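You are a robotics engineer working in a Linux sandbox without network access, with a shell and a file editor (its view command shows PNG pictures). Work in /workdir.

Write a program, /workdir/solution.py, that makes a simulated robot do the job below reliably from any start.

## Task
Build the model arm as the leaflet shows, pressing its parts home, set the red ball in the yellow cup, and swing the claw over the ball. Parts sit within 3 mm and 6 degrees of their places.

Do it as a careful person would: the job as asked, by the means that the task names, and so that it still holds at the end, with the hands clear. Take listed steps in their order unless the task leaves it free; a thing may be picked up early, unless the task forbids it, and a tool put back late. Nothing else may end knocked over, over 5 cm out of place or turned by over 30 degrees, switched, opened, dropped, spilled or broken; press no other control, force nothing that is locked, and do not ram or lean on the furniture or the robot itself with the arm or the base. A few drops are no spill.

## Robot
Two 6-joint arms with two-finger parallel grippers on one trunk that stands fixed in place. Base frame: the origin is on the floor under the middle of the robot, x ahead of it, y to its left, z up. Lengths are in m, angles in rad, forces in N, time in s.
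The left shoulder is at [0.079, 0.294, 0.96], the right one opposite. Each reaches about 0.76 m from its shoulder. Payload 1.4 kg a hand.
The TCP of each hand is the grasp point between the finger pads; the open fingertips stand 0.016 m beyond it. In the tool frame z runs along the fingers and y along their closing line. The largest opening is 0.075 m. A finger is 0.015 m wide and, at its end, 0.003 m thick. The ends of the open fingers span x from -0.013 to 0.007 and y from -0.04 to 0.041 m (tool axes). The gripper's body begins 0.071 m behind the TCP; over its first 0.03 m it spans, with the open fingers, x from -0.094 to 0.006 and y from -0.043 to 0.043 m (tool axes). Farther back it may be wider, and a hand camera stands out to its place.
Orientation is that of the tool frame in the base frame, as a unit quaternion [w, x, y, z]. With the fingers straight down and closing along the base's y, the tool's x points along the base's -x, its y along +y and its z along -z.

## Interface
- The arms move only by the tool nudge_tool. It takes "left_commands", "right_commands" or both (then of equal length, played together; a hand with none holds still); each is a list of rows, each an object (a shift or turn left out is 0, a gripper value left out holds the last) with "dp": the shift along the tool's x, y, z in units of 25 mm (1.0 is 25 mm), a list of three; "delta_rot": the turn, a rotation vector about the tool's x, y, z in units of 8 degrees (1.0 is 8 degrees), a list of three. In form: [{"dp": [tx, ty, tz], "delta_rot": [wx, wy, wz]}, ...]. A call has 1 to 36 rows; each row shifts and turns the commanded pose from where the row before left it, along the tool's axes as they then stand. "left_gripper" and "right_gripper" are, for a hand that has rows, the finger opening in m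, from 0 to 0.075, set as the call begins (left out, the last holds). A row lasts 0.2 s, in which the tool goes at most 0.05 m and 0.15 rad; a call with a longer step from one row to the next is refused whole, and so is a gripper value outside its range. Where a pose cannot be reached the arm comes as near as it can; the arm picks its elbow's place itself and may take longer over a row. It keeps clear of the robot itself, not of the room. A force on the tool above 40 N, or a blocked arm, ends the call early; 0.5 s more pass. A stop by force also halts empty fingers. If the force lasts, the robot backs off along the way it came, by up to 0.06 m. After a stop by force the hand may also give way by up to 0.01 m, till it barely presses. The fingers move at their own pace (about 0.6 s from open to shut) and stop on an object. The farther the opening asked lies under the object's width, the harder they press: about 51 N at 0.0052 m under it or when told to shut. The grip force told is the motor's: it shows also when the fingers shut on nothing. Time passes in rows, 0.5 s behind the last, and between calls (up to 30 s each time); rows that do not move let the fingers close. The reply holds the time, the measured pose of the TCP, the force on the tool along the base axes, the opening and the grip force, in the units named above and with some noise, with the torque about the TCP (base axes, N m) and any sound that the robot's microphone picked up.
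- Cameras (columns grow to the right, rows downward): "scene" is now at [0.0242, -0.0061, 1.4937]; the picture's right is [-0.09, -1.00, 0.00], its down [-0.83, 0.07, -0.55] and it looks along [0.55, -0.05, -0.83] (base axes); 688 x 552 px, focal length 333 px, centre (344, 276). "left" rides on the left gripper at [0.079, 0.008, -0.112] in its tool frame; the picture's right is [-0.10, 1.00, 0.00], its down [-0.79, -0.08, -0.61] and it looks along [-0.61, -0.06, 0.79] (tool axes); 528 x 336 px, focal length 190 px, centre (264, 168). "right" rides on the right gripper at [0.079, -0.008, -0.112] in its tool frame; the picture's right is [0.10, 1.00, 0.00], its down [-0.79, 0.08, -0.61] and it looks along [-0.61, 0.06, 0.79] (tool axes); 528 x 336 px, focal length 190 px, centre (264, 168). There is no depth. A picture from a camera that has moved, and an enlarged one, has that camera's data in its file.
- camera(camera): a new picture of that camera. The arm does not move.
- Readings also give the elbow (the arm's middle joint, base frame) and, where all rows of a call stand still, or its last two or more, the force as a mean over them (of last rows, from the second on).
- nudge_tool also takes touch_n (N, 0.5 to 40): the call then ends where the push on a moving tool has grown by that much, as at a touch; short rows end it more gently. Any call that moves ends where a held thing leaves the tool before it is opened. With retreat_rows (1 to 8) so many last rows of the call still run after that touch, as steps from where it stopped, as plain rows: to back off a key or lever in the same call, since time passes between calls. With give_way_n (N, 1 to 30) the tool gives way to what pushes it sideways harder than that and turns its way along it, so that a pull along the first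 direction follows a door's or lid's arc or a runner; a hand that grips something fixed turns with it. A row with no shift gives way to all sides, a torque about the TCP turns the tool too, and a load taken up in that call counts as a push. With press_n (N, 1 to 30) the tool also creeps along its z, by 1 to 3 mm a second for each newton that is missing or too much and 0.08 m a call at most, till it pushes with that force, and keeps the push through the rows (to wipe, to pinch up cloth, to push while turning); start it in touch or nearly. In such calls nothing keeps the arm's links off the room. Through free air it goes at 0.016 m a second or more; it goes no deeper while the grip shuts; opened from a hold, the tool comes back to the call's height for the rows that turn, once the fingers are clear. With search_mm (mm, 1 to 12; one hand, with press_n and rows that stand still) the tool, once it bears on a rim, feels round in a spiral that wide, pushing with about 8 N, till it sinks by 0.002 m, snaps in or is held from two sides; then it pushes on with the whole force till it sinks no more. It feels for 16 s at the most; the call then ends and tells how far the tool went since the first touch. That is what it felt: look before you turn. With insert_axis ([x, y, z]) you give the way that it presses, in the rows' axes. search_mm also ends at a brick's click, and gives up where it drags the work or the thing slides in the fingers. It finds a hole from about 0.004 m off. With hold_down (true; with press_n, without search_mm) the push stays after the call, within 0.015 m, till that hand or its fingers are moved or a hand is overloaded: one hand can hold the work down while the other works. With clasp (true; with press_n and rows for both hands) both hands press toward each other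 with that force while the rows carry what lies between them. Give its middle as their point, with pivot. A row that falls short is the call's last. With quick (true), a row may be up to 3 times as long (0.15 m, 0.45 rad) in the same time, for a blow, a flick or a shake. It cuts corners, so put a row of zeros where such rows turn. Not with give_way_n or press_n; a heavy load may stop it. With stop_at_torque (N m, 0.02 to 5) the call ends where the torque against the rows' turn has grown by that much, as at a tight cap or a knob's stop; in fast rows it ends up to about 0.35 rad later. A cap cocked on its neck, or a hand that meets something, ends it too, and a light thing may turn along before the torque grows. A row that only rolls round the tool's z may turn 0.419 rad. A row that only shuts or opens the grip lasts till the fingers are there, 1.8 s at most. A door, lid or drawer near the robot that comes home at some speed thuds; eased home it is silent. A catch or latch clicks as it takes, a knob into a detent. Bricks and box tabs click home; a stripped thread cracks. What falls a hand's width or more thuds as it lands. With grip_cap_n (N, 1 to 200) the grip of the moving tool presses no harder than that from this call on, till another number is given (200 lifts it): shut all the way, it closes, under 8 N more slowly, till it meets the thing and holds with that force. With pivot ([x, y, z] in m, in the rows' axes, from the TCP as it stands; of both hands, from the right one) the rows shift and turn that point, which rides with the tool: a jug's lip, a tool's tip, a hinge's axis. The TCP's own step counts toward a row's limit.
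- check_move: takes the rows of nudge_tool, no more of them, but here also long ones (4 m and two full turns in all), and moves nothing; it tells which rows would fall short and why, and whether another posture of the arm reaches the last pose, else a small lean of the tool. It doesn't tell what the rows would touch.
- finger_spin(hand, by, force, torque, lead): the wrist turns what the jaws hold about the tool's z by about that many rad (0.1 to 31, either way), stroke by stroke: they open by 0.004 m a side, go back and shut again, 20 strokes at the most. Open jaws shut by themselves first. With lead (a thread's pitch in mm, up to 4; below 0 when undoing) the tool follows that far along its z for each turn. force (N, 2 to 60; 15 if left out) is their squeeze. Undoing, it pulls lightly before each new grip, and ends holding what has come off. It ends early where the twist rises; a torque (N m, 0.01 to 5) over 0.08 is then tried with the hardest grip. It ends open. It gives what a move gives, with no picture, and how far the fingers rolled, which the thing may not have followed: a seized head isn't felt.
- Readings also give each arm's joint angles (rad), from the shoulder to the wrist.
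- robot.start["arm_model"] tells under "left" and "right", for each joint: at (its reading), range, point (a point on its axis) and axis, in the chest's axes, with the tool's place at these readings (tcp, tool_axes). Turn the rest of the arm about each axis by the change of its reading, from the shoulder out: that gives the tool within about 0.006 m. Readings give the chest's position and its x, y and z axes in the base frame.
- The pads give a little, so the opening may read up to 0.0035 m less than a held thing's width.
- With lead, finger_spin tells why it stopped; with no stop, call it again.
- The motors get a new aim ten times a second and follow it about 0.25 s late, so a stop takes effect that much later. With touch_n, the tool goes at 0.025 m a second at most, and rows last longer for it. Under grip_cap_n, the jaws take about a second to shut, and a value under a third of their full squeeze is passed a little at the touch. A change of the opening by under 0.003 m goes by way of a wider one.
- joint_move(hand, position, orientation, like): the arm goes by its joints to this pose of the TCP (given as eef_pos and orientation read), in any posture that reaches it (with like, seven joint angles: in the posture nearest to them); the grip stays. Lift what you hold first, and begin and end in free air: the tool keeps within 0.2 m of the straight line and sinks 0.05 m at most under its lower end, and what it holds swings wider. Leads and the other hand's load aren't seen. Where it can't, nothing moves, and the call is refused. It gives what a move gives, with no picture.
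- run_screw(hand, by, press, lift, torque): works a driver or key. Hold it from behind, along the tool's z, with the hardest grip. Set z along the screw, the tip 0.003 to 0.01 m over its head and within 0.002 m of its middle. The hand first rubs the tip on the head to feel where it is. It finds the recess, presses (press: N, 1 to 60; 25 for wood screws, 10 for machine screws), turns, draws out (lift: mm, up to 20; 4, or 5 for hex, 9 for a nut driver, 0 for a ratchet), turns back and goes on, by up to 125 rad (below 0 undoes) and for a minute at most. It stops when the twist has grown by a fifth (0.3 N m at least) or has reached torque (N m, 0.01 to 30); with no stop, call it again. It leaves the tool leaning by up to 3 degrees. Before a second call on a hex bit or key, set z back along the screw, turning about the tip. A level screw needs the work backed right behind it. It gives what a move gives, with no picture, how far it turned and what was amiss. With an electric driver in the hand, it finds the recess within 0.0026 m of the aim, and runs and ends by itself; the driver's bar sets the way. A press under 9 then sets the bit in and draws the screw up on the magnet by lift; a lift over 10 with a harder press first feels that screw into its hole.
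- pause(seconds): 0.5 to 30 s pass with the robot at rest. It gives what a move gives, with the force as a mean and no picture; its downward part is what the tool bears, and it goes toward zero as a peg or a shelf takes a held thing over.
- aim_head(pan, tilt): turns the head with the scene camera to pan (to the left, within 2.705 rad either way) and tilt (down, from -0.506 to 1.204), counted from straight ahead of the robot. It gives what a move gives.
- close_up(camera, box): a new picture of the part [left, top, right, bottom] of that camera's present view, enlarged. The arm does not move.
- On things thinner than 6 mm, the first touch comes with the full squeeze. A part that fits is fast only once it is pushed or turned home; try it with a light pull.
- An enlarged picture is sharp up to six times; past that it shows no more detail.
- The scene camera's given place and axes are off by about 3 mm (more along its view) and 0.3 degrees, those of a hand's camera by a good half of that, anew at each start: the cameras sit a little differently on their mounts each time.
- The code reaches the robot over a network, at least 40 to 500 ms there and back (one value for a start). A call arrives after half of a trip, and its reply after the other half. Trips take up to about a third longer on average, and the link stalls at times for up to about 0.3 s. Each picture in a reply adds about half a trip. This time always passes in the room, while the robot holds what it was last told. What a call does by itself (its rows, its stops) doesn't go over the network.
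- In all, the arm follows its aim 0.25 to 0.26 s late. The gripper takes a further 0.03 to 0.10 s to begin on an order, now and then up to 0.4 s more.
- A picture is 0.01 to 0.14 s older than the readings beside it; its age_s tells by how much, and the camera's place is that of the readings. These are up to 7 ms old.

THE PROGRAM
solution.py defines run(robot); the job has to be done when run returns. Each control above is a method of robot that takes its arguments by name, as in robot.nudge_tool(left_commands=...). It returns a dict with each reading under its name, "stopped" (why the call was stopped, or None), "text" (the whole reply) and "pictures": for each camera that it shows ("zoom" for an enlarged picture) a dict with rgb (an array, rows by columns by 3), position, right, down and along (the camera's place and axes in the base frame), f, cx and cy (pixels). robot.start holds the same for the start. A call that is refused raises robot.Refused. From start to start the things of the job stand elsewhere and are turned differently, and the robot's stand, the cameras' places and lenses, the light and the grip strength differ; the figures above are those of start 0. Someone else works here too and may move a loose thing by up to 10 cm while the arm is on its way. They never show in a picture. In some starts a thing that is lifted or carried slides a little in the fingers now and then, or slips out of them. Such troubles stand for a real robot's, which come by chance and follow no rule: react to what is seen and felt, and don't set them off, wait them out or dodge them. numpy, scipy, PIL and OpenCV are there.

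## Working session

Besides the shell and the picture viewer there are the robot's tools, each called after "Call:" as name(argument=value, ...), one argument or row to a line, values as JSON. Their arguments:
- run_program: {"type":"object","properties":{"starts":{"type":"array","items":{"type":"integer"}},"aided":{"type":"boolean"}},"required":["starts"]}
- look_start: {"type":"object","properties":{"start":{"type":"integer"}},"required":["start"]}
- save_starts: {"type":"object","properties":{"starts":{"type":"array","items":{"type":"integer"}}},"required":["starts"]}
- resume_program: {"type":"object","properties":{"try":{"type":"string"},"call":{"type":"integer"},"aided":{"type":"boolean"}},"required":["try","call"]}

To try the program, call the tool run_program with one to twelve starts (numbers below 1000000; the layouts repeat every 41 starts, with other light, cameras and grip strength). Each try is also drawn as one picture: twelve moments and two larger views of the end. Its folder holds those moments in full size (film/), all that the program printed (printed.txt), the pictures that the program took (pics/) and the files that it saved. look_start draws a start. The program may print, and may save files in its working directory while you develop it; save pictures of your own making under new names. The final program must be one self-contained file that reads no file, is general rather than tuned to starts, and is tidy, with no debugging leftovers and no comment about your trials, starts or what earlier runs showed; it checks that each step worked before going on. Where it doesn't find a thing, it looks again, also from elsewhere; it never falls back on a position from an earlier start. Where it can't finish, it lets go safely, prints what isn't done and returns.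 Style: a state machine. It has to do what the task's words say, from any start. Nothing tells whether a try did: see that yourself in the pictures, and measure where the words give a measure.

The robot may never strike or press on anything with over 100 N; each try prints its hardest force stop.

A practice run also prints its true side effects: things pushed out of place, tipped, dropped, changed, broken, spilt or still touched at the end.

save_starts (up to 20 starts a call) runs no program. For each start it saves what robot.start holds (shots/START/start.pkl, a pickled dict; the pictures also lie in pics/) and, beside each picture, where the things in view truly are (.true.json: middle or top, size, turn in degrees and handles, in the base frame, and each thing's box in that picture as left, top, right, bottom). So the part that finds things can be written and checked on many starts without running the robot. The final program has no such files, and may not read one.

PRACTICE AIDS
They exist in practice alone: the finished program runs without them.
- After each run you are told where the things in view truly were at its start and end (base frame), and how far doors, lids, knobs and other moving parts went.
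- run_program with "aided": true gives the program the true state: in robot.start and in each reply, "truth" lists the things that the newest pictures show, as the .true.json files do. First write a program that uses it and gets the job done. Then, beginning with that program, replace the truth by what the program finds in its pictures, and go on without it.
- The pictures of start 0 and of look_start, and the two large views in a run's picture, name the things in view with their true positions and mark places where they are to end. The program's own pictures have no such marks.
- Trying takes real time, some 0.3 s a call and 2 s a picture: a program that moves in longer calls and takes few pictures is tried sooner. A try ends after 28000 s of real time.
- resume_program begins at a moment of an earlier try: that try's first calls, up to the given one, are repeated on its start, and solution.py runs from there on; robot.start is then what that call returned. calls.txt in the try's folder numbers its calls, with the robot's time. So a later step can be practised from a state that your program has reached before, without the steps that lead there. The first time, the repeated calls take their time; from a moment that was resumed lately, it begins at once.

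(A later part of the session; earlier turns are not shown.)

View /workdir/runs/029_start76/film.png

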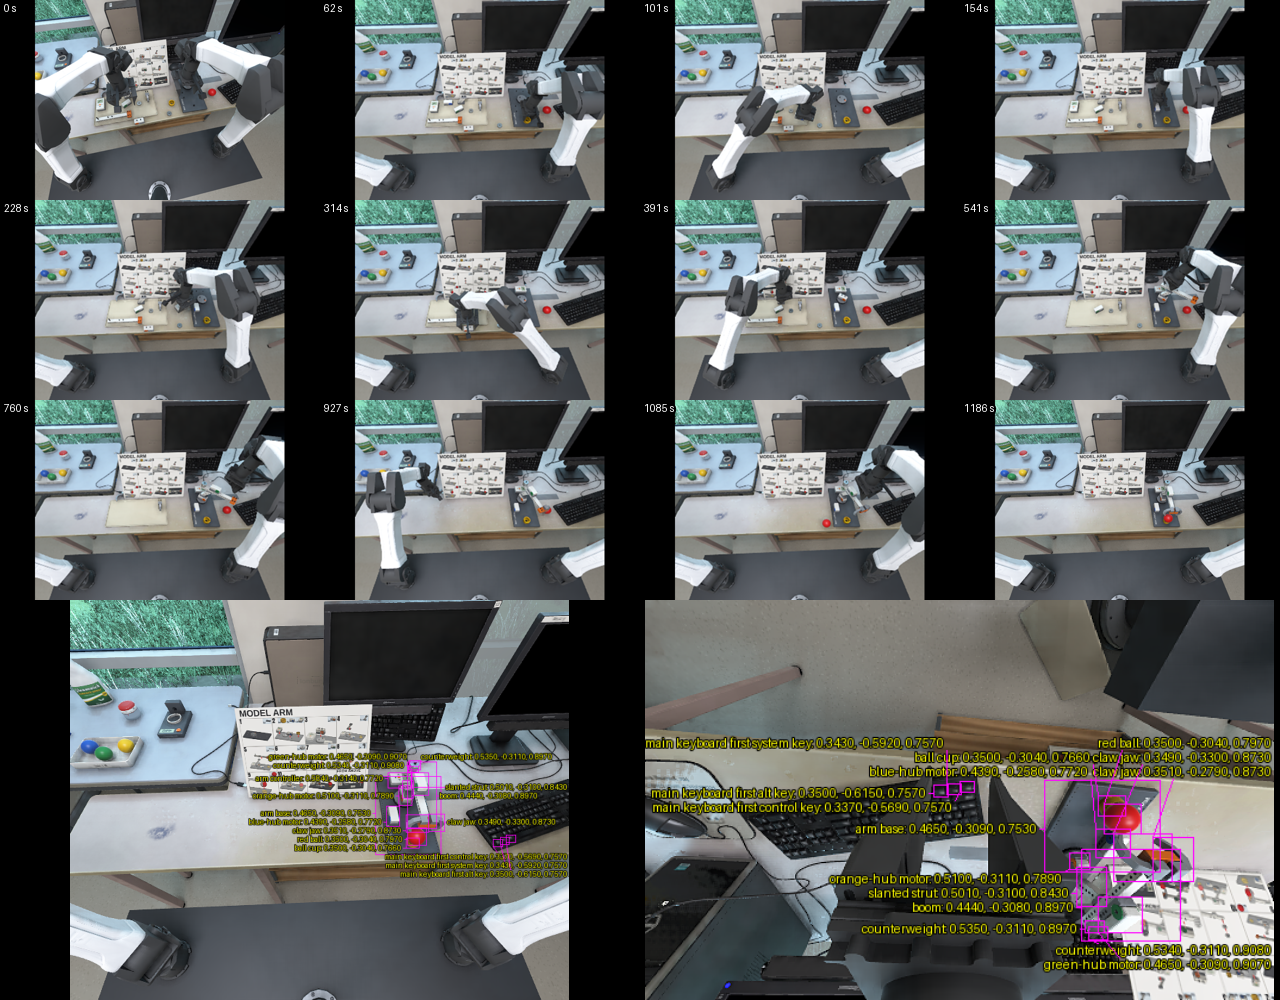

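```bash
cd /workdir; awk '/call 461 PICK/,/call 494 PICK/' runs/029_start76/log.txt | cut -c1-190 | head -40; a=$(awk '/call 461 PICK/,/call 494 PICK/' runs/029_start76/log.txt | grep -o "fit#[0-9]*" | uniq | sed 's/fit#//' | head -6 | tr '\n' ' '); echo $a; C=2 S=1 python3 dev/show.py 029_start76 $a
```

```text
== 792 call 461 PICK jaw R(461,-22,58)t12/g42L c1.8 route 3.6
   800 r travel<pick<pick n19 at [458.7 -35.7 931.5] miss [-1.6 -2.0 -2.9 | -0.1 0.8 -0.1] w42.4 F [-3.6, -1.6, -1.1] 
     fit#124/515 find_self 15 [3.9 3.0 -2.8 | 0.5 -0.3 -0.3] m0.84 n386
     fit#124/516 find_part jaw [0.0 -0.1 -0.1 | -0.1 -0.0 0.1] m0.78 n154
     fit#124/517 find_part jaw [0.0 -0.1 -0.1 | -0.1 0.0 0.2] m0.79 n154
   802 r go<pick<pick n9 at [458.  -26.  846.2] miss [1.5 -1.7 3.4 | 0.2 -0.4 -0.1] w42.4 F [1.8, 0.5, -0.6] 
     fit#125/518 find_self 15 [0.1 1.2 0.2 | 0.2 -0.1 0.1] m0.85 n367
     fit#125/519 find_part jaw [0.1 0.0 -0.1 | -0.0 0.0 -0.1] m0.79 n162
   805 r go<pick<pick n7 at [458.9 -23.3 820.9] miss [1.4 -0.7 -1.0 | 0.0 -0.2 0.2] w42.4 F [2.1, 1.1, 0.2] 
     fit#126/520 find_self 15 [0.2 0.2 0.3 | 0.0 -0.1 -0.1] m0.86 n349
     fit#126/521 find_part jaw [0.1 0.0 -0.1 | -0.0 -0.0 0.0] m0.80 n162
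   806 r trim<pick<pick n3 at [459.8 -24.2 820.5] miss [0.4 0.5 -0.2 | 0.1 -0.1 0.1] w42.4 F [-0.9, 0.3, -1.6] 
   807 r shut_on<pick<pick n1 at [459.9 -24.6 821.9]  w24.3 F [-1.0, -1.0, 1.0] 
   810 r pick<pick n10 at [455.4 -29.9 844.9] miss [4.5 5.2 19.0 | 1.6 -1.9 0.1] w23.8 F [0.4, 0.2, -4.4] 
     fit#127/522 find_load jaw [-0.2 0.1 -0.1 | -0.9 -0.4 0.8] m0.57 n101
     fit#127/523 find_load jaw [1.2 0.7 -1.6 | -0.5 -0.4 0.3] m0.66 n102
     fit#127/524 find_load jaw [0.1 0.9 -0.5 | -0.5 -0.6 0.6] m0.67 n104
     fit#127/525 find_load jaw [0.2 0.4 -0.3 | -0.4 -0.4 0.3] m0.65 n101
     fit#127/526 find_load jaw [2.2 0.9 1.4 | -0.6 -0.5 0.5] m0.67 n105
     fit#127/527 find_load jaw [3.7 0.6 4.0 | -0.3 -0.6 -0.0] m0.64 n106
     fit#127/528 find_load jaw [-0.9 1.9 -3.5 | 0.0 -0.3 0.4] m0.56 n105
     fit#127/529 find_load jaw [-1.7 1.2 -0.3 | -0.3 -0.5 0.2] m0.63 n106
     fit#127/530 find_load jaw [-0.0 0.9 2.0 | -0.1 -0.2 -0.2] m0.65 n105
     fit#127/531 find_load jaw [4.5 0.2 0.7 | -0.5 -0.5 0.3] m0.67 n102
     fit#127/532 find_load jaw [4.6 -0.4 3.3 | -0.2 -0.1 0.2] m0.42 n101
     fit#127/533 find_load jaw [-3.0 0.2 -2.3 | -0.4 -0.0 0.3] m0.34 n108
     fit#127/534 find_load jaw [1.4 1.7 -2.8 | 0.1 0.8 0.3] m0.56 n105
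     fit#127/535 find_load jaw [2.3 1.2 0.9 | 0.1 1.0 0.3] m0.66 n104
     fit#127/536 find_load jaw [3.2 0.6 4.4 | 0.1 0.8 0.2] m0.67 n104
     fit#127/537 find_load jaw [-1.9 1.7 -1.9 | 0.4 -0.5 0.1] m0.73 n101
     fit#127/538 find_load jaw [-1.9 1.4 0.1 | -0.1 1.2 0.2] m0.73 n106
     fit#127/539 find_load jaw [-0.5 0.9 3.0 | -0.0 1.3 -0.1] m0.70 n103
     fit#127/540 find_load jaw [3.0 -0.2 1.4 | -0.2 0.9 0.1] m0.67 n100
     fit#127/541 find_load jaw [1.2 0.3 1.5 | -0.6 -1.7 -0.1] m0.39 n95
     fit#127/542 find_load jaw [2.1 1.3 -1.2 | -0.0 -2.7 -0.4] m0.41 n103
     fit#127/543 find_load jaw [-0.3 -0.0 0.7 | -0.2 -2.3 0.2] m0.61 n102
     fit#127/544 find_load jaw [0.7 -0.4 3.7 | -0.3 -2.9 -0.1] m0.52 n101
     fit#127/545 find_load jaw [3.4 0.4 3.9 | -0.6 -2.5 -0.0] m0.50 n99
     fit#127/546 find_load jaw [-1.2 1.6 -3.4 | -0.8 -0.4 0.9] m0.59 n108
     fit#127/547 find_load jaw [-2.3 1.0 0.2 | -0.7 -3.8 0.1] m0.59 n105
124 125 126 127 128 129
```

View /tmp/m.png

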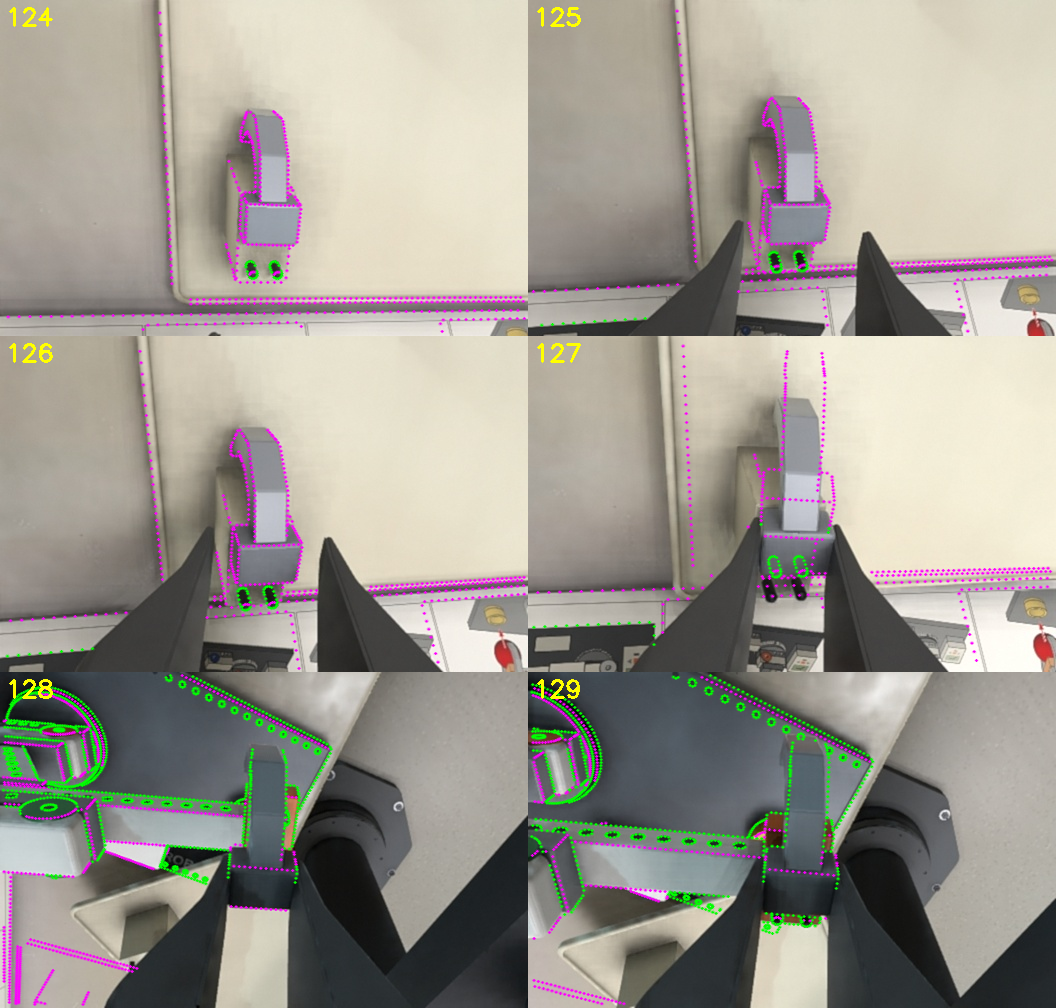

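```bash
cd /workdir; ls; wc -l src/*.py
```

```text
__pycache__
bak
dev
mk.sh
pics
runs
shots
solution.py
src
start0
tab.py
tab2.py
    88 src/a_geometry.py
   187 src/b_shapes.py
   319 src/c_parts.py
   304 src/d_vision.py
   103 src/e_kinematics.py
   272 src/f_arm.py
    85 src/g_world.py
   328 src/h_survey.py
   222 src/i_plan.py
   470 src/j_skills.py
   346 src/k_routes.py
   166 src/l_job.py
  2890 total
```

```bash
cd /workdir; cat src/j_skills.py
```

```text
# ---------------------------------------------------------------------------------------------
# What a hand can do
# ---------------------------------------------------------------------------------------------

PARKED = np.array([-1.02, 0.31, 1.51, 1.33, 1.57, -1.02])
ROUGH = np.r_[1.3 * MM, 1.3 * MM, 1.3 * MM, 2.5 * DEG, 2.5 * DEG, 2.5 * DEG]
FINE = np.r_[0.55 * MM, 0.55 * MM, 0.1 * MM, 1.8 * DEG, 1.8 * DEG, 1.0 * DEG]
SLIDES = [np.r_[x * MM, 0, z * MM, EY * turn * DEG]
          for turn, x, z in itertools.product((0, -6, 6, -13, 13, -21, 21, -30, 30), (0, -5, 5), (0, 5, 10))]
SWING_SLACK = 0.5 * DEG
FEELERS = np.array([(0, 0, 0), (0, 0, 0), (1, 0, 0), (-1, 0, 0), (0, 1, 0), (0, -1, 0)]) * 1.5 * MM


def locate(view, bodies, others, centre, scatter):
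    """The fit of bodies whose place in a picture is uncertain by scatter."""
    lever, prior = centre - view.eye, np.linalg.inv(scatter)
    fit = Fit([view], bodies, others, centre, prior, (12, 7, 4, 3))
    if fit.match < 0.7:
        blur = 3.5 * np.sqrt(np.linalg.eigvalsh(scatter[:3, :3])[-1]) / norm(lever)
        turn = search_turn(view, bodies, others, np.clip(blur, 2.5 * DEG, 9 * DEG))
        second = Fit([view], bodies, others, centre, prior, (20, 12, 7, 4, 3), np.r_[np.cross(turn, lever), turn])
        fit = second if second.match > fit.match + 0.02 else fit
    return fit


def around(point, radius):
    return point + radius * np.array([EX, -EX, EY, -EY])


class Hand(Arm):
    """An arm that sees and handles the things of a world."""

    def __init__(self, robot, hand, world):
        super().__init__(robot, hand)
        self.world, self.partner = world, None
        self.parked, self.gape = False, 0.075
        self.grasp, self.first_grip, self.load_match, self.seat_error = None, None, 1.0, np.eye(4)

    def other_arm(self):
        other = self.partner
        return [] if other.parked else other.bodies(other.q, other.opening) + ([other.held] if other.load else [])

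    def blinds(self):
        """What of the robot can hide things from this hand's camera."""
        return gripper(self.T, self.opening, FINGER)[:3] + [body for body in self.other_arm() if body.name not in KINDS]

    def travel(self, goal, opening=None):
        self.parked = False
        q = self.attainable(self.chain.solve(goal)[0]) if goal.ndim == 2 else goal
        self.follow(way(self, q, self.world.scene(extra=self.other_arm())), opening)

    def park(self):
        if not self.parked:
            self.travel(PARKED)
            self.jump(PARKED)
            self.parked = True

    def first_free(self, poses, opening):
        """The first of some poses that is within reach and clear of things, or else the last."""
        scene = self.world.scene()
        return next((T for T in poses if self.chain.solve(T)[1] > 0.04 and scene.hand_clearance(T, opening) > 8 * MM),
                    poses[-1])

    def look(self, points, margin):
        """A picture from the hand, enlarged to show the points."""
        camera, middle = self.camera, points.mean(0)
        camera.T = self.T @ self.mount
        pixels = np.clip(camera.project(points), 0, camera.size)
        margin += 2 * np.sqrt(np.trace(self.scatter(middle)[:3, :3]))
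        margin *= camera.f / norm(middle - camera.eye)
        size = np.clip(((np.ptp(pixels, axis=0) + 2 * margin) / camera.size).max(), 1 / 3, 0.85) * camera.size
        corner = np.clip((pixels.min(0) + pixels.max(0) - size) / 2, 0, camera.size - size)
        return self.picture(np.r_[corner, corner + size])

    def find_self(self, view, bodies, centre, least=60):
        """Correct where the hand is taken to be, by known bodies in its picture. Tells if enough of them is in view."""
        bodies = [body for body in bodies if body.name != "leaflet"]
        others = [body for body in self.world.bodies() if body not in bodies] + self.blinds()
        others += [self.held] if self.load else []
        if len(Outline(view, bodies, others)) < least:
            return False
        scatter = self.scatter(centre)
        fit = locate(view, bodies, others, centre, scatter)
        surprise = fit.step @ np.linalg.solve(scatter + np.linalg.inv(spread(2, 1)), fit.step)
        if fit.match < 0.3 or surprise > 30:
            self.forget()
            raise Trouble(f"the {self.hand} camera does not show things where they were seen")
        self.correct(inverse(fit.motion) @ self.T, centre, np.linalg.inv(fit.information))
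        view.T = self.T @ self.mount
        return True

    def find_part(self, part, known=False):
        """Look at a loose part and its surroundings, and correct its pose: little, if it is known from close by."""
        view = self.look(skin(part), 30 * MM)
        self.find_self(view, self.world.bodies(), part.middle)
        others = self.blinds() + self.world.bodies(part)
        if colours(view, part, others)[2] < 0.25:
            return
        fit = Fit([view], [part], others, part.middle, spread((1.2, 1.2, 0.7), (0.7, 0.7, 1.2)), (12, 7, 4, 3))
        if not known or fit.match < 0.42:
            free = locate(view, [part], others, part.middle, np.linalg.inv(spread((3, 3, 1), (1.5, 1.5, 4))))
            fit = free if free.match > fit.match + 0.03 or (free.count > 100 and free.match > 0.7) else fit
        found = part.at(fit.motion @ part.T)
        if fit.match * (1 if known or fit.match > 0.6 else novelty(view, found, others)) < 0.42:
            raise Trouble(f"the {part.name} does not show as it was seen")
        part.T = found.T
        if norm(fit.step[:3]) > 10 * MM:
            raise Trouble(f"the {part.name} lies {norm(fit.step[:3]) / MM:.0f} mm from where it was seen")

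    def find_load(self, view):
        """Correct how the load lies in the fingers. That it has slid, and more so turned, needs good evidence."""
        T, others, play = self.T, self.blinds() + self.world.bodies(), self.grasp.play

        def fitted(grip, shift, turn, start=np.zeros(6)):
            held = self.load.at(T @ grip)
            fit = Fit([view], [held], others, T[:3, 3], spread((shift, 2, shift), (1, turn, play), T[:3, :3]),
                      (12, 7, 4, 3), np.r_[T[:3, :3] @ start[:3], T[:3, :3] @ start[3:]])
            return fit.match, inverse(T) @ fit.motion @ held.T

        match, self.grip = fitted(self.first_grip, 1.3, 1.5, gap(np.eye(4), self.grip @ inverse(self.first_grip)))
        needed, before = match + 0.13, self.grip
        slides = [np.r_[unit(self.mount[:3, 3]) * nearer * MM, 0, 0, 0] for nearer in (3, -3)]
        if match < min(0.6, self.load_match - 0.1):
            slides += [np.r_[0, 0, 0, EZ * share * play * DEG] for share in (-2, 2, -4, 4) if play > 1] + SLIDES
        for slide in slides:
            turn = norm(slide[3:])
            if needed + turn < 0.95:
                slid, grip = fitted(pose(slide[:3], rot(slide[3:])) @ before, 4, 3 if turn else 1.5)
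                if slid > max(needed + turn, 0.45):
                    match, needed, self.grip, self.first_grip = slid, slid - turn + 0.03, grip, grip
        self.load_match = match

    def look_at_load(self, place=None, needed=True):
        """A picture of the load near the fingers, and of a place; the grip is corrected by it."""
        if self.has_lost_load():
            raise Trouble(f"the {self.load.name} has left the {self.hand} hand")
        points = skin(self.held)
        points = np.r_[points[np.linalg.norm(points - self.T[:3, 3], axis=1) < 0.075], around(self.T[:3, 3], 0.02)]
        view = self.look(points if place is None else np.r_[points, around(place, 0.035)], 15 * MM)
        self.find_load(view)
        if needed and not self.sees_load():
            raise Trouble(f"the {self.load.name} does not show in the {self.hand} hand")
        return view

    def check_grip(self):
        """Look at a part just taken. The pads centre it, so if it shows aside, the camera sits off its place."""
        self.look_at_load(needed=False)
        if self.load_match > 0.55 and self.grasp.play == 1:
            back = pose(-0.7 * EY * apply(self.grip, self.grasp.T[:3, 3])[1])
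            self.mount, self.grip = back @ self.mount, back @ self.grip

    def find_tower(self, view, pushed):
        """Correct the turntable's angle by all that stands on it. Tells if nothing speaks against the hand's pose.

        Unless the turntable has just been pushed, a small misfit is rather put down to the hand.
        """
        world = self.world
        tower, axis = world.tower(), world.model["turntable"].T[:3, 3] + 0.08 * EZ
        others = [body for body in world.bodies() if body not in tower] + ([self.held] if self.load else [])

        def fitted(turn, shift, slack):
            return Fit([view], tower, others + self.blinds(), axis, spread(shift, (shift / 6, shift / 6, slack)),
                       (24, 12, 7, 4, 3), np.r_[0, 0, 0, EZ * turn * DEG])

        fit = fitted(0, 0.01, 3) if pushed else fitted(0, 1.2, 2)
        if fit.match < 0.35 and fit.count > 150:
            turned = max((fitted(turn, 0.3, 20) for turn in (-4, 4, -8, 8, -13, 13, -19, 19)),
                         key=lambda fit: fit.match)
            fit = turned if turned.match > 0.5 and turned.count > 150 else fit
        agrees = fit.match > 0.3 and norm(fit.step[:3]) < 6 * MM
        if agrees:
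            world.swing_to(world.swing() + fit.step[5])
        return agrees or fit.count < 150 or pushed

    def find_model(self, view, centre, pushed=False):
        """Correct the turntable's angle and the hand's pose by a picture of the model.

        Without the base in view only one of them can be told: the angle, if the turntable has just been pushed.
        The base's rows of holes can mislead, so it is not believed against all that stands on the turntable.
        """
        world, error, doubt = self.world, self.error, self.doubt
        fixed = [body for body in world.model.values() if body not in world.tower()[1:]]
        if self.find_self(view, fixed, centre, 200) or pushed:
            self.believe(self.error if self.find_tower(view, pushed) else error, doubt)
            view.T = self.T @ self.mount
        self.find_self(view, world.model.values(), centre)

    def find_seat(self, step):
        """Look at the load over its seat, and give the pose of that seat."""
        world = self.world
        seat, parent = world.seat(step), world.model[step.parent]
        view = self.look_at_load(seat[:3, 3])
        self.find_model(view, seat[:3, 3])
        if parent in world.tower():
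            fit = Fit([view], [parent], self.blinds() + [self.held] + world.bodies(parent), seat[:3, 3],
                      spread(1.5, (0.5, 0.5, 0.7)), (12, 7, 4, 3))
            if fit.count > 40 and fit.match < 0.3:
                raise Trouble(f"the {step.parent} does not show where it was")
            self.seat_error = fit.motion if fit.count > 40 else self.seat_error
        seat = self.seat_error @ world.seat(step)
        if len(KINDS[step.kind].turns) > 1:
            seat = seat @ flat_pose(0, 0, 0, yaw_of(inverse(seat) @ self.held.T))
        return seat

    def shut_on(self, part, grasp):
        """The fingers centre and square the part; along the pads it stays as they found it."""
        off = gap(np.eye(4), inverse(part.T @ grasp.T) @ self.T) * (1, 0, 1, 0, 1, 0)
        if norm(off[:3]) > 8 * MM:
            raise Trouble(f"the {self.hand} hand stays {norm(off[:3]) / MM:.0f} mm short of the {part.name}")
        self.play([self.aim], 0.0)
        if self.opening < 2 * MM:
            self.world.refuted.append(part.middle)
        if not -6 * MM < self.opening - grasp.width < 4 * MM:
            raise Trouble(f"the {self.hand} fingers shut to {self.opening / MM:.0f} mm on the {part.name}")
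        self.load, self.grasp, self.load_match = part, grasp, 1.0
        self.grip = self.first_grip = inverse(grasp.T @ pose(off[:3], rot(off[3:])))

    def sees_load(self):
        return self.load_match >= 0.25

    def has_lost_load(self):
        return self.load is not None and self.opening < self.grasp.width - 7 * MM

    def let_go(self, gape):
        self.play([self.aim], gape)
        self.load, self.gape = None, gape

    def pick(self, part, hold):
        part.T, tool, self.gape = hold.part, inverse(hold.part) @ hold.T, hold.gape
        self.travel(self.first_free([outer(hold.T, share) for share in (2.2, 1.6, 1.0)], hold.gape), hold.gape)
        self.find_part(part)
        for share, within in ((0.6, ROUGH * (1.3, 1.3, 3, 1, 1, 1)), (0.0, ROUGH)):
            self.go(outer(part.T @ tool, share), 0.008 + 0.012 * share)
            self.find_part(part, known=True)
            self.trim(outer(part.T @ tool, share), within)
        self.shut_on(part, hold.grasp)
        self.world.loose.remove(part)
        self.world.carried.append(part)
        up = raised(self.T, 12 * MM)
        above = self.first_free([raised(up, 0.03), raised(up, 0.015), outer(up, 0.6)], self.opening)
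        self.follow(np.r_[self.line(up, 0.004), self.line(above, 0.012, up)])
        self.check_grip()

    def hover(self, T, least, target=None):
        """Carry the load to above a pose of the tool, and a little aside if it would hide a target from there."""
        def shows(tool):
            self.camera.T = tool @ self.mount
            blinds = gripper(tool, self.opening, FINGER)[:3] + [self.load.at(tool @ self.grip)]
            return len(Outline(self.camera, [target], blinds)) > 90

        poses = [raised(T, least + more) for more in (0.03, 0.018, 0.008, 0)]
        if target and not shows(poses[0]):
            aside = [tool @ pose(EY * side) for tool in poses[:2] for side in (0.03, -0.03, 0.045, -0.045)]
            poses = list(filter(shows, aside)) + poses
        scene = self.world.scene()
        clear = [tool for tool in poses if scene.clearance(self.load.at(tool @ self.grip)) > 3 * MM]
        self.travel(self.first_free(clear or poses, self.opening))

    def lay_down(self, hold, looking=True):
        part, place = self.load, hold.part[:3, 3]
        self.hover(hold.T, 12 * MM)
        for height in (7 * MM, 0.0):
            if looking:
                self.find_self(self.look_at_load(place, needed=False), self.world.bodies(), place)
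            goal = raised(hold.T @ inverse(self.grip @ hold.grasp.T), height)
            self.go(goal, 0.006)
            self.trim(goal, ROUGH * (2, 2, 1, 1, 1, 2), 2)
        self.press(raised(self.T, -1.5 * MM), place, 1.0)
        part.T = shifted(hold.part, (self.T[:3, 3] - goal[:3, 3]) * (1, 1, 0))
        self.relax(rows=2)
        self.let_go(hold.gape)
        self.world.carried.remove(part)
        self.world.loose.append(part)
        self.go(outer(self.T))
        self.find_part(part)

    def take_over(self, give, take):
        """Take the load out of the other hand."""
        giver = self.partner
        giver.travel(give.T)
        giver.look_at_load()
        part, self.gape = giver.load, take.gape
        part.T = giver.held.T
        self.travel(backed(part.T @ take.grasp.T, 0.06), take.gape)
        scatter = self.scatter(part.middle) + giver.scatter(part.middle) + np.linalg.inv(spread(2, 1))
        for back in (0.04, 0.018, 0.0, 0.0):
            view = self.look(skin(part), 20 * MM + 2 * np.sqrt(scatter[0, 0]))
            fit = locate(view, [part], self.blinds(), part.middle, scatter)
            if fit.match < 0.35:
                raise Trouble(f"the {part.name} does not show in the other hand")
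            part.T = fit.motion @ part.T
            scatter = np.linalg.inv(spread(2, 1.2)) + (scatter if fit.match < 0.6 else np.linalg.inv(fit.information))
            goal = backed(part.T @ take.grasp.T, back)
            if norm(gap(self.T, goal)[:3]) > 6 * MM:
                self.go(goal, 0.008)
            if back < 0.03:
                self.trim(goal, ROUGH, 2)
            if norm(gap(self.T, goal)[:3]) > 12 * MM:
                raise Trouble(f"the {self.hand} hand is held up on its way to the {part.name}")
        self.shut_on(part, take.grasp)
        giver.relax(rows=2)
        giver.let_go(give.gape)
        giver.go(backed(giver.T, 0.05), 0.008)
        giver.park()
        self.check_grip()

    def align(self, step, feeler):
        """Hover with the holes of the load over their pegs; gives the pose of the seat."""
        within = FINE * (1, 1, 1, 1, 1, 8 if len(KINDS[step.kind].turns) > 1 else 1)
        for _ in range(5):
            seat = shifted(self.find_seat(step), feeler)
            goal, local = raised(seat, step.travel) @ inverse(self.grip), self.grip[:3, 3]
            far = self.held.T[2, 3] > seat[2, 3] + step.travel + 10 * MM or norm(gap(self.T, goal)[3:]) > 6 * DEG
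            if far:
                lower = self.chain.forward(self.dropped(self.chain.solve(goal)[0], local,
                                                        seat[2, 3] + step.travel + 6 * MM))
                if not self.descend(lower):
                    raise Trouble(f"the {step.name} is held up on its way down")
            elif self.line_up(goal, local, within) < 1.5 * MM:
                break
        return seat

    def height_over(self, seat):
        return self.held.T[2, 3] - seat[2, 3]

    def find_pegs(self, step, seat):
        """Let the load down, and wiggle it if it stands on its pegs. Tells if they have gone into its holes."""
        landing = self.dropped(self.q, self.grip[:3, 3], seat[2, 3] + step.travel - 2 * MM)
        entry = raised(seat, step.travel - 4 * MM) @ inverse(self.grip)
        for force, radius in ((1.0, 0), (3.0, 0), (3.0, 1.2 * MM), (3.0, 2.4 * MM)):
            if radius:
                self.wiggle(entry, seat[:3, 3], min(force, step.force), radius)
            else:
                self.lean(landing, seat[:3, 3], min(force, step.force))
            if self.snapped or self.height_over(seat) < max(step.travel - 4.5 * MM, 3 * MM):
                return True
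        return False

    def press_home(self, step, seat):
        """Press the load down its pegs, ever harder. Tells if it snapped in and stays so, or came down all the way."""
        force = 2.0
        while force <= step.force and not self.snapped:
            before = self.height_over(seat)
            self.press(raised(seat, max(before - 5 * MM, 0)) @ inverse(self.grip), seat[:3, 3], force)
            force += 2.0 * (before - self.height_over(seat) < 1.5 * MM)
        down = self.height_over(seat) < 1.5 * MM
        self.relax(rows=2)
        return self.snapped or (down and not step.snaps)

    def grip_anew(self, seat, gape):
        """Let a load that is on its pegs settle, and take it again: higher, if the fingertips may keep it up."""
        low = lowest(FINGER, self.T) < self.held.T[2, 3] + 5 * MM
        self.play([self.aim], gape)
        if low:
            self.go(raised(self.T, 3 * MM), 0.004)
        self.play([self.aim], 0.0)
        self.grip = self.first_grip = inverse(self.T) @ seat

    def is_fast(self):
        """Try the load with a light pull."""
        before = self.T[2, 3]
        self.go(raised(self.T, 7 * MM), 0.004)
        risen = self.T[2, 3] - before
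        self.relax(rows=2)
        return risen < 2.5 * MM

    def fit_part(self, step, hold):
        """Press the load home on its seat, feeling round it if it stands on its pegs."""
        self.seat_error, self.snapped = np.eye(4), False
        self.hover(hold.T, step.travel + 12 * MM, self.world.model[step.parent])
        for feeler in FEELERS:
            seat = self.align(step, feeler)
            if self.find_pegs(step, seat) and self.press_home(step, seat):
                break
            self.relax()
            seat = self.find_seat(step)
            off = norm(gap(seat, self.held.T)[:3])
            if off < 2.2 * MM and not step.snaps:
                break
            if off < 4.5 * MM:
                self.grip_anew(seat, hold.gape)
                if self.press_home(step, seat) or (step.snaps and self.is_fast()):
                    break
            self.go(raised(self.T, step.travel + 6 * MM - self.height_over(seat)), 0.005)
        else:
            raise Trouble(f"the {step.name} does not go home")
        part = self.load
        self.let_go(hold.gape)
        self.world.carried.remove(part)
        part.T = self.world.seat(step)
        self.world.model[step.name] = part
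        self.go(outer(self.T), 0.008)

    def inspect(self, step):
        """Look at a part that has been let go. One that stands proud of its seat counts as loose again."""
        world, part = self.world, self.world.model[step.name]
        view = self.look(skin(part)[np.linalg.norm(skin(part) - self.T[:3, 3], axis=1) < 0.15], 25 * MM)
        self.find_model(view, part.middle)
        fits = [Fit([view], [part], self.blinds() + world.bodies(part), part.T[:3, 3], spread((2, 2, 4), 2),
                    (12, 7, 4, 3), np.r_[EZ * lift * MM, 0, 0, 0]) for lift in (0, 5, 10)]
        fit = max(fits, key=lambda fit: fit.match + 0.12 * (fit is fits[0]))
        if fit.match < 0.25:
            raise Trouble(f"the {step.name} does not show on its seat")
        if fit.step[2] > 3.5 * MM and not step.snaps:
            part.T = fit.motion @ part.T
            world.loose.append(world.model.pop(step.name))
            raise Trouble(f"the {step.name} stands {fit.step[2] / MM:.0f} mm above its seat")

    def push_boom(self, hold, end):
        """Straddle the boom with open fingers and push it round to an angle."""
        world, boom = self.world, self.world.model["boom"]

        def straddling(angle, aside=0.0):
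            across = EY * aside * np.sign(hold.grasp.T[1, 1])
            return world.imagined(swing=angle).model["boom"].T @ hold.grasp.T @ pose(across)

        def check():
            view = self.look(np.r_[around(apply(boom.T, (0.1, 0, 0)), 0.07), [world.model["base"].middle]], 20 * MM)
            self.find_model(view, self.T[:3, 3], pushed=side != 0)

        self.gape, play = hold.gape, (hold.gape - hold.grasp.width) / 2
        lead, side = -2 * MM, 0
        self.travel(self.first_free([outer(hold.T, share) for share in (1.6, 1.0)], hold.gape), hold.gape)
        for share in (0.5, 0.0):
            check()
            if not self.descend(outer(straddling(world.swing()), share)):
                raise Trouble(f"the {self.hand} hand is held up on its way to the boom")
        for _ in range(16):
            check()
            now = world.swing()
            if abs(end - now) < SWING_SLACK:
                break
            lead = lead + 0.1 * abs(end - now) if side == np.sign(end - now) and abs(end - now) < 3 * DEG else -2 * MM
            side = np.sign(end - now)
            goal = now + np.clip(end - now, -14 * DEG, 14 * DEG)
            poses = [straddling(angle, side * (play + min(lead, 6 * MM)))
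                     for angle in np.linspace(now, goal, int(abs(goal - now) / (2 * DEG)) + 2)]
            self.follow(self.chain.solve(np.array(poses))[0])
            world.swing_to(goal)
        self.go(straddling(world.swing()), 0.004)
        self.go(outer(straddling(world.swing())), 0.008)

    def look_over(self, spot, roll, reach):
        """Search the desk round a spot for what is missing, from close by and with the hand rolled by an angle."""
        heading = rot(EZ * np.arctan2(*(spot - self.chain.points[0])[1::-1]))
        poses = [pose(spot + heading @ (-back, 0, height), heading @ rot(EY * (np.pi - tilt * DEG)) @ rot(EZ * roll))
                 for height in (0.21, 0.27) for back, tilt in ((0, 0), (0.03, 5), (0.06, 15), (0.1, 25), (0.16, 36))]
        scene = self.world.scene()
        poses = [T for T in poses if self.chain.solve(T)[1] > 0.06 and scene.hand_clearance(T, 0.075) > 0.025]
        if poses:
            self.partner.park()
            self.travel(poses[0], 0.075)
            self.find_self(self.look(around(spot, 0.15), 0.0), self.world.bodies(), spot)
            region = spot[[0, 0, 1, 1]] + reach * np.array([-1, 1.4, -1, 1])
            views = [self.picture(box) for box in tiles(self.camera, region, self.world.floor)]
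            Finder(views, self.world, region, self.blinds()).find_missing()

    def withdraw(self):
        """Get clear of whatever the hand was at."""
        if self.has_lost_load():
            self.world.carried.remove(self.load)
            self.load = None
        if self.parked:
            return
        if not self.load:
            self.relax(max(self.gape, self.opening), 4)
        ways = [raised(self.T, 0.035), raised(self.T, 0.015)] if self.load else [outer(self.T), backed(self.T, 0.03)]
        for T in ways:
            if self.chain.solve(T)[1] > -0.05:
                return self.go(T, 0.008)
```

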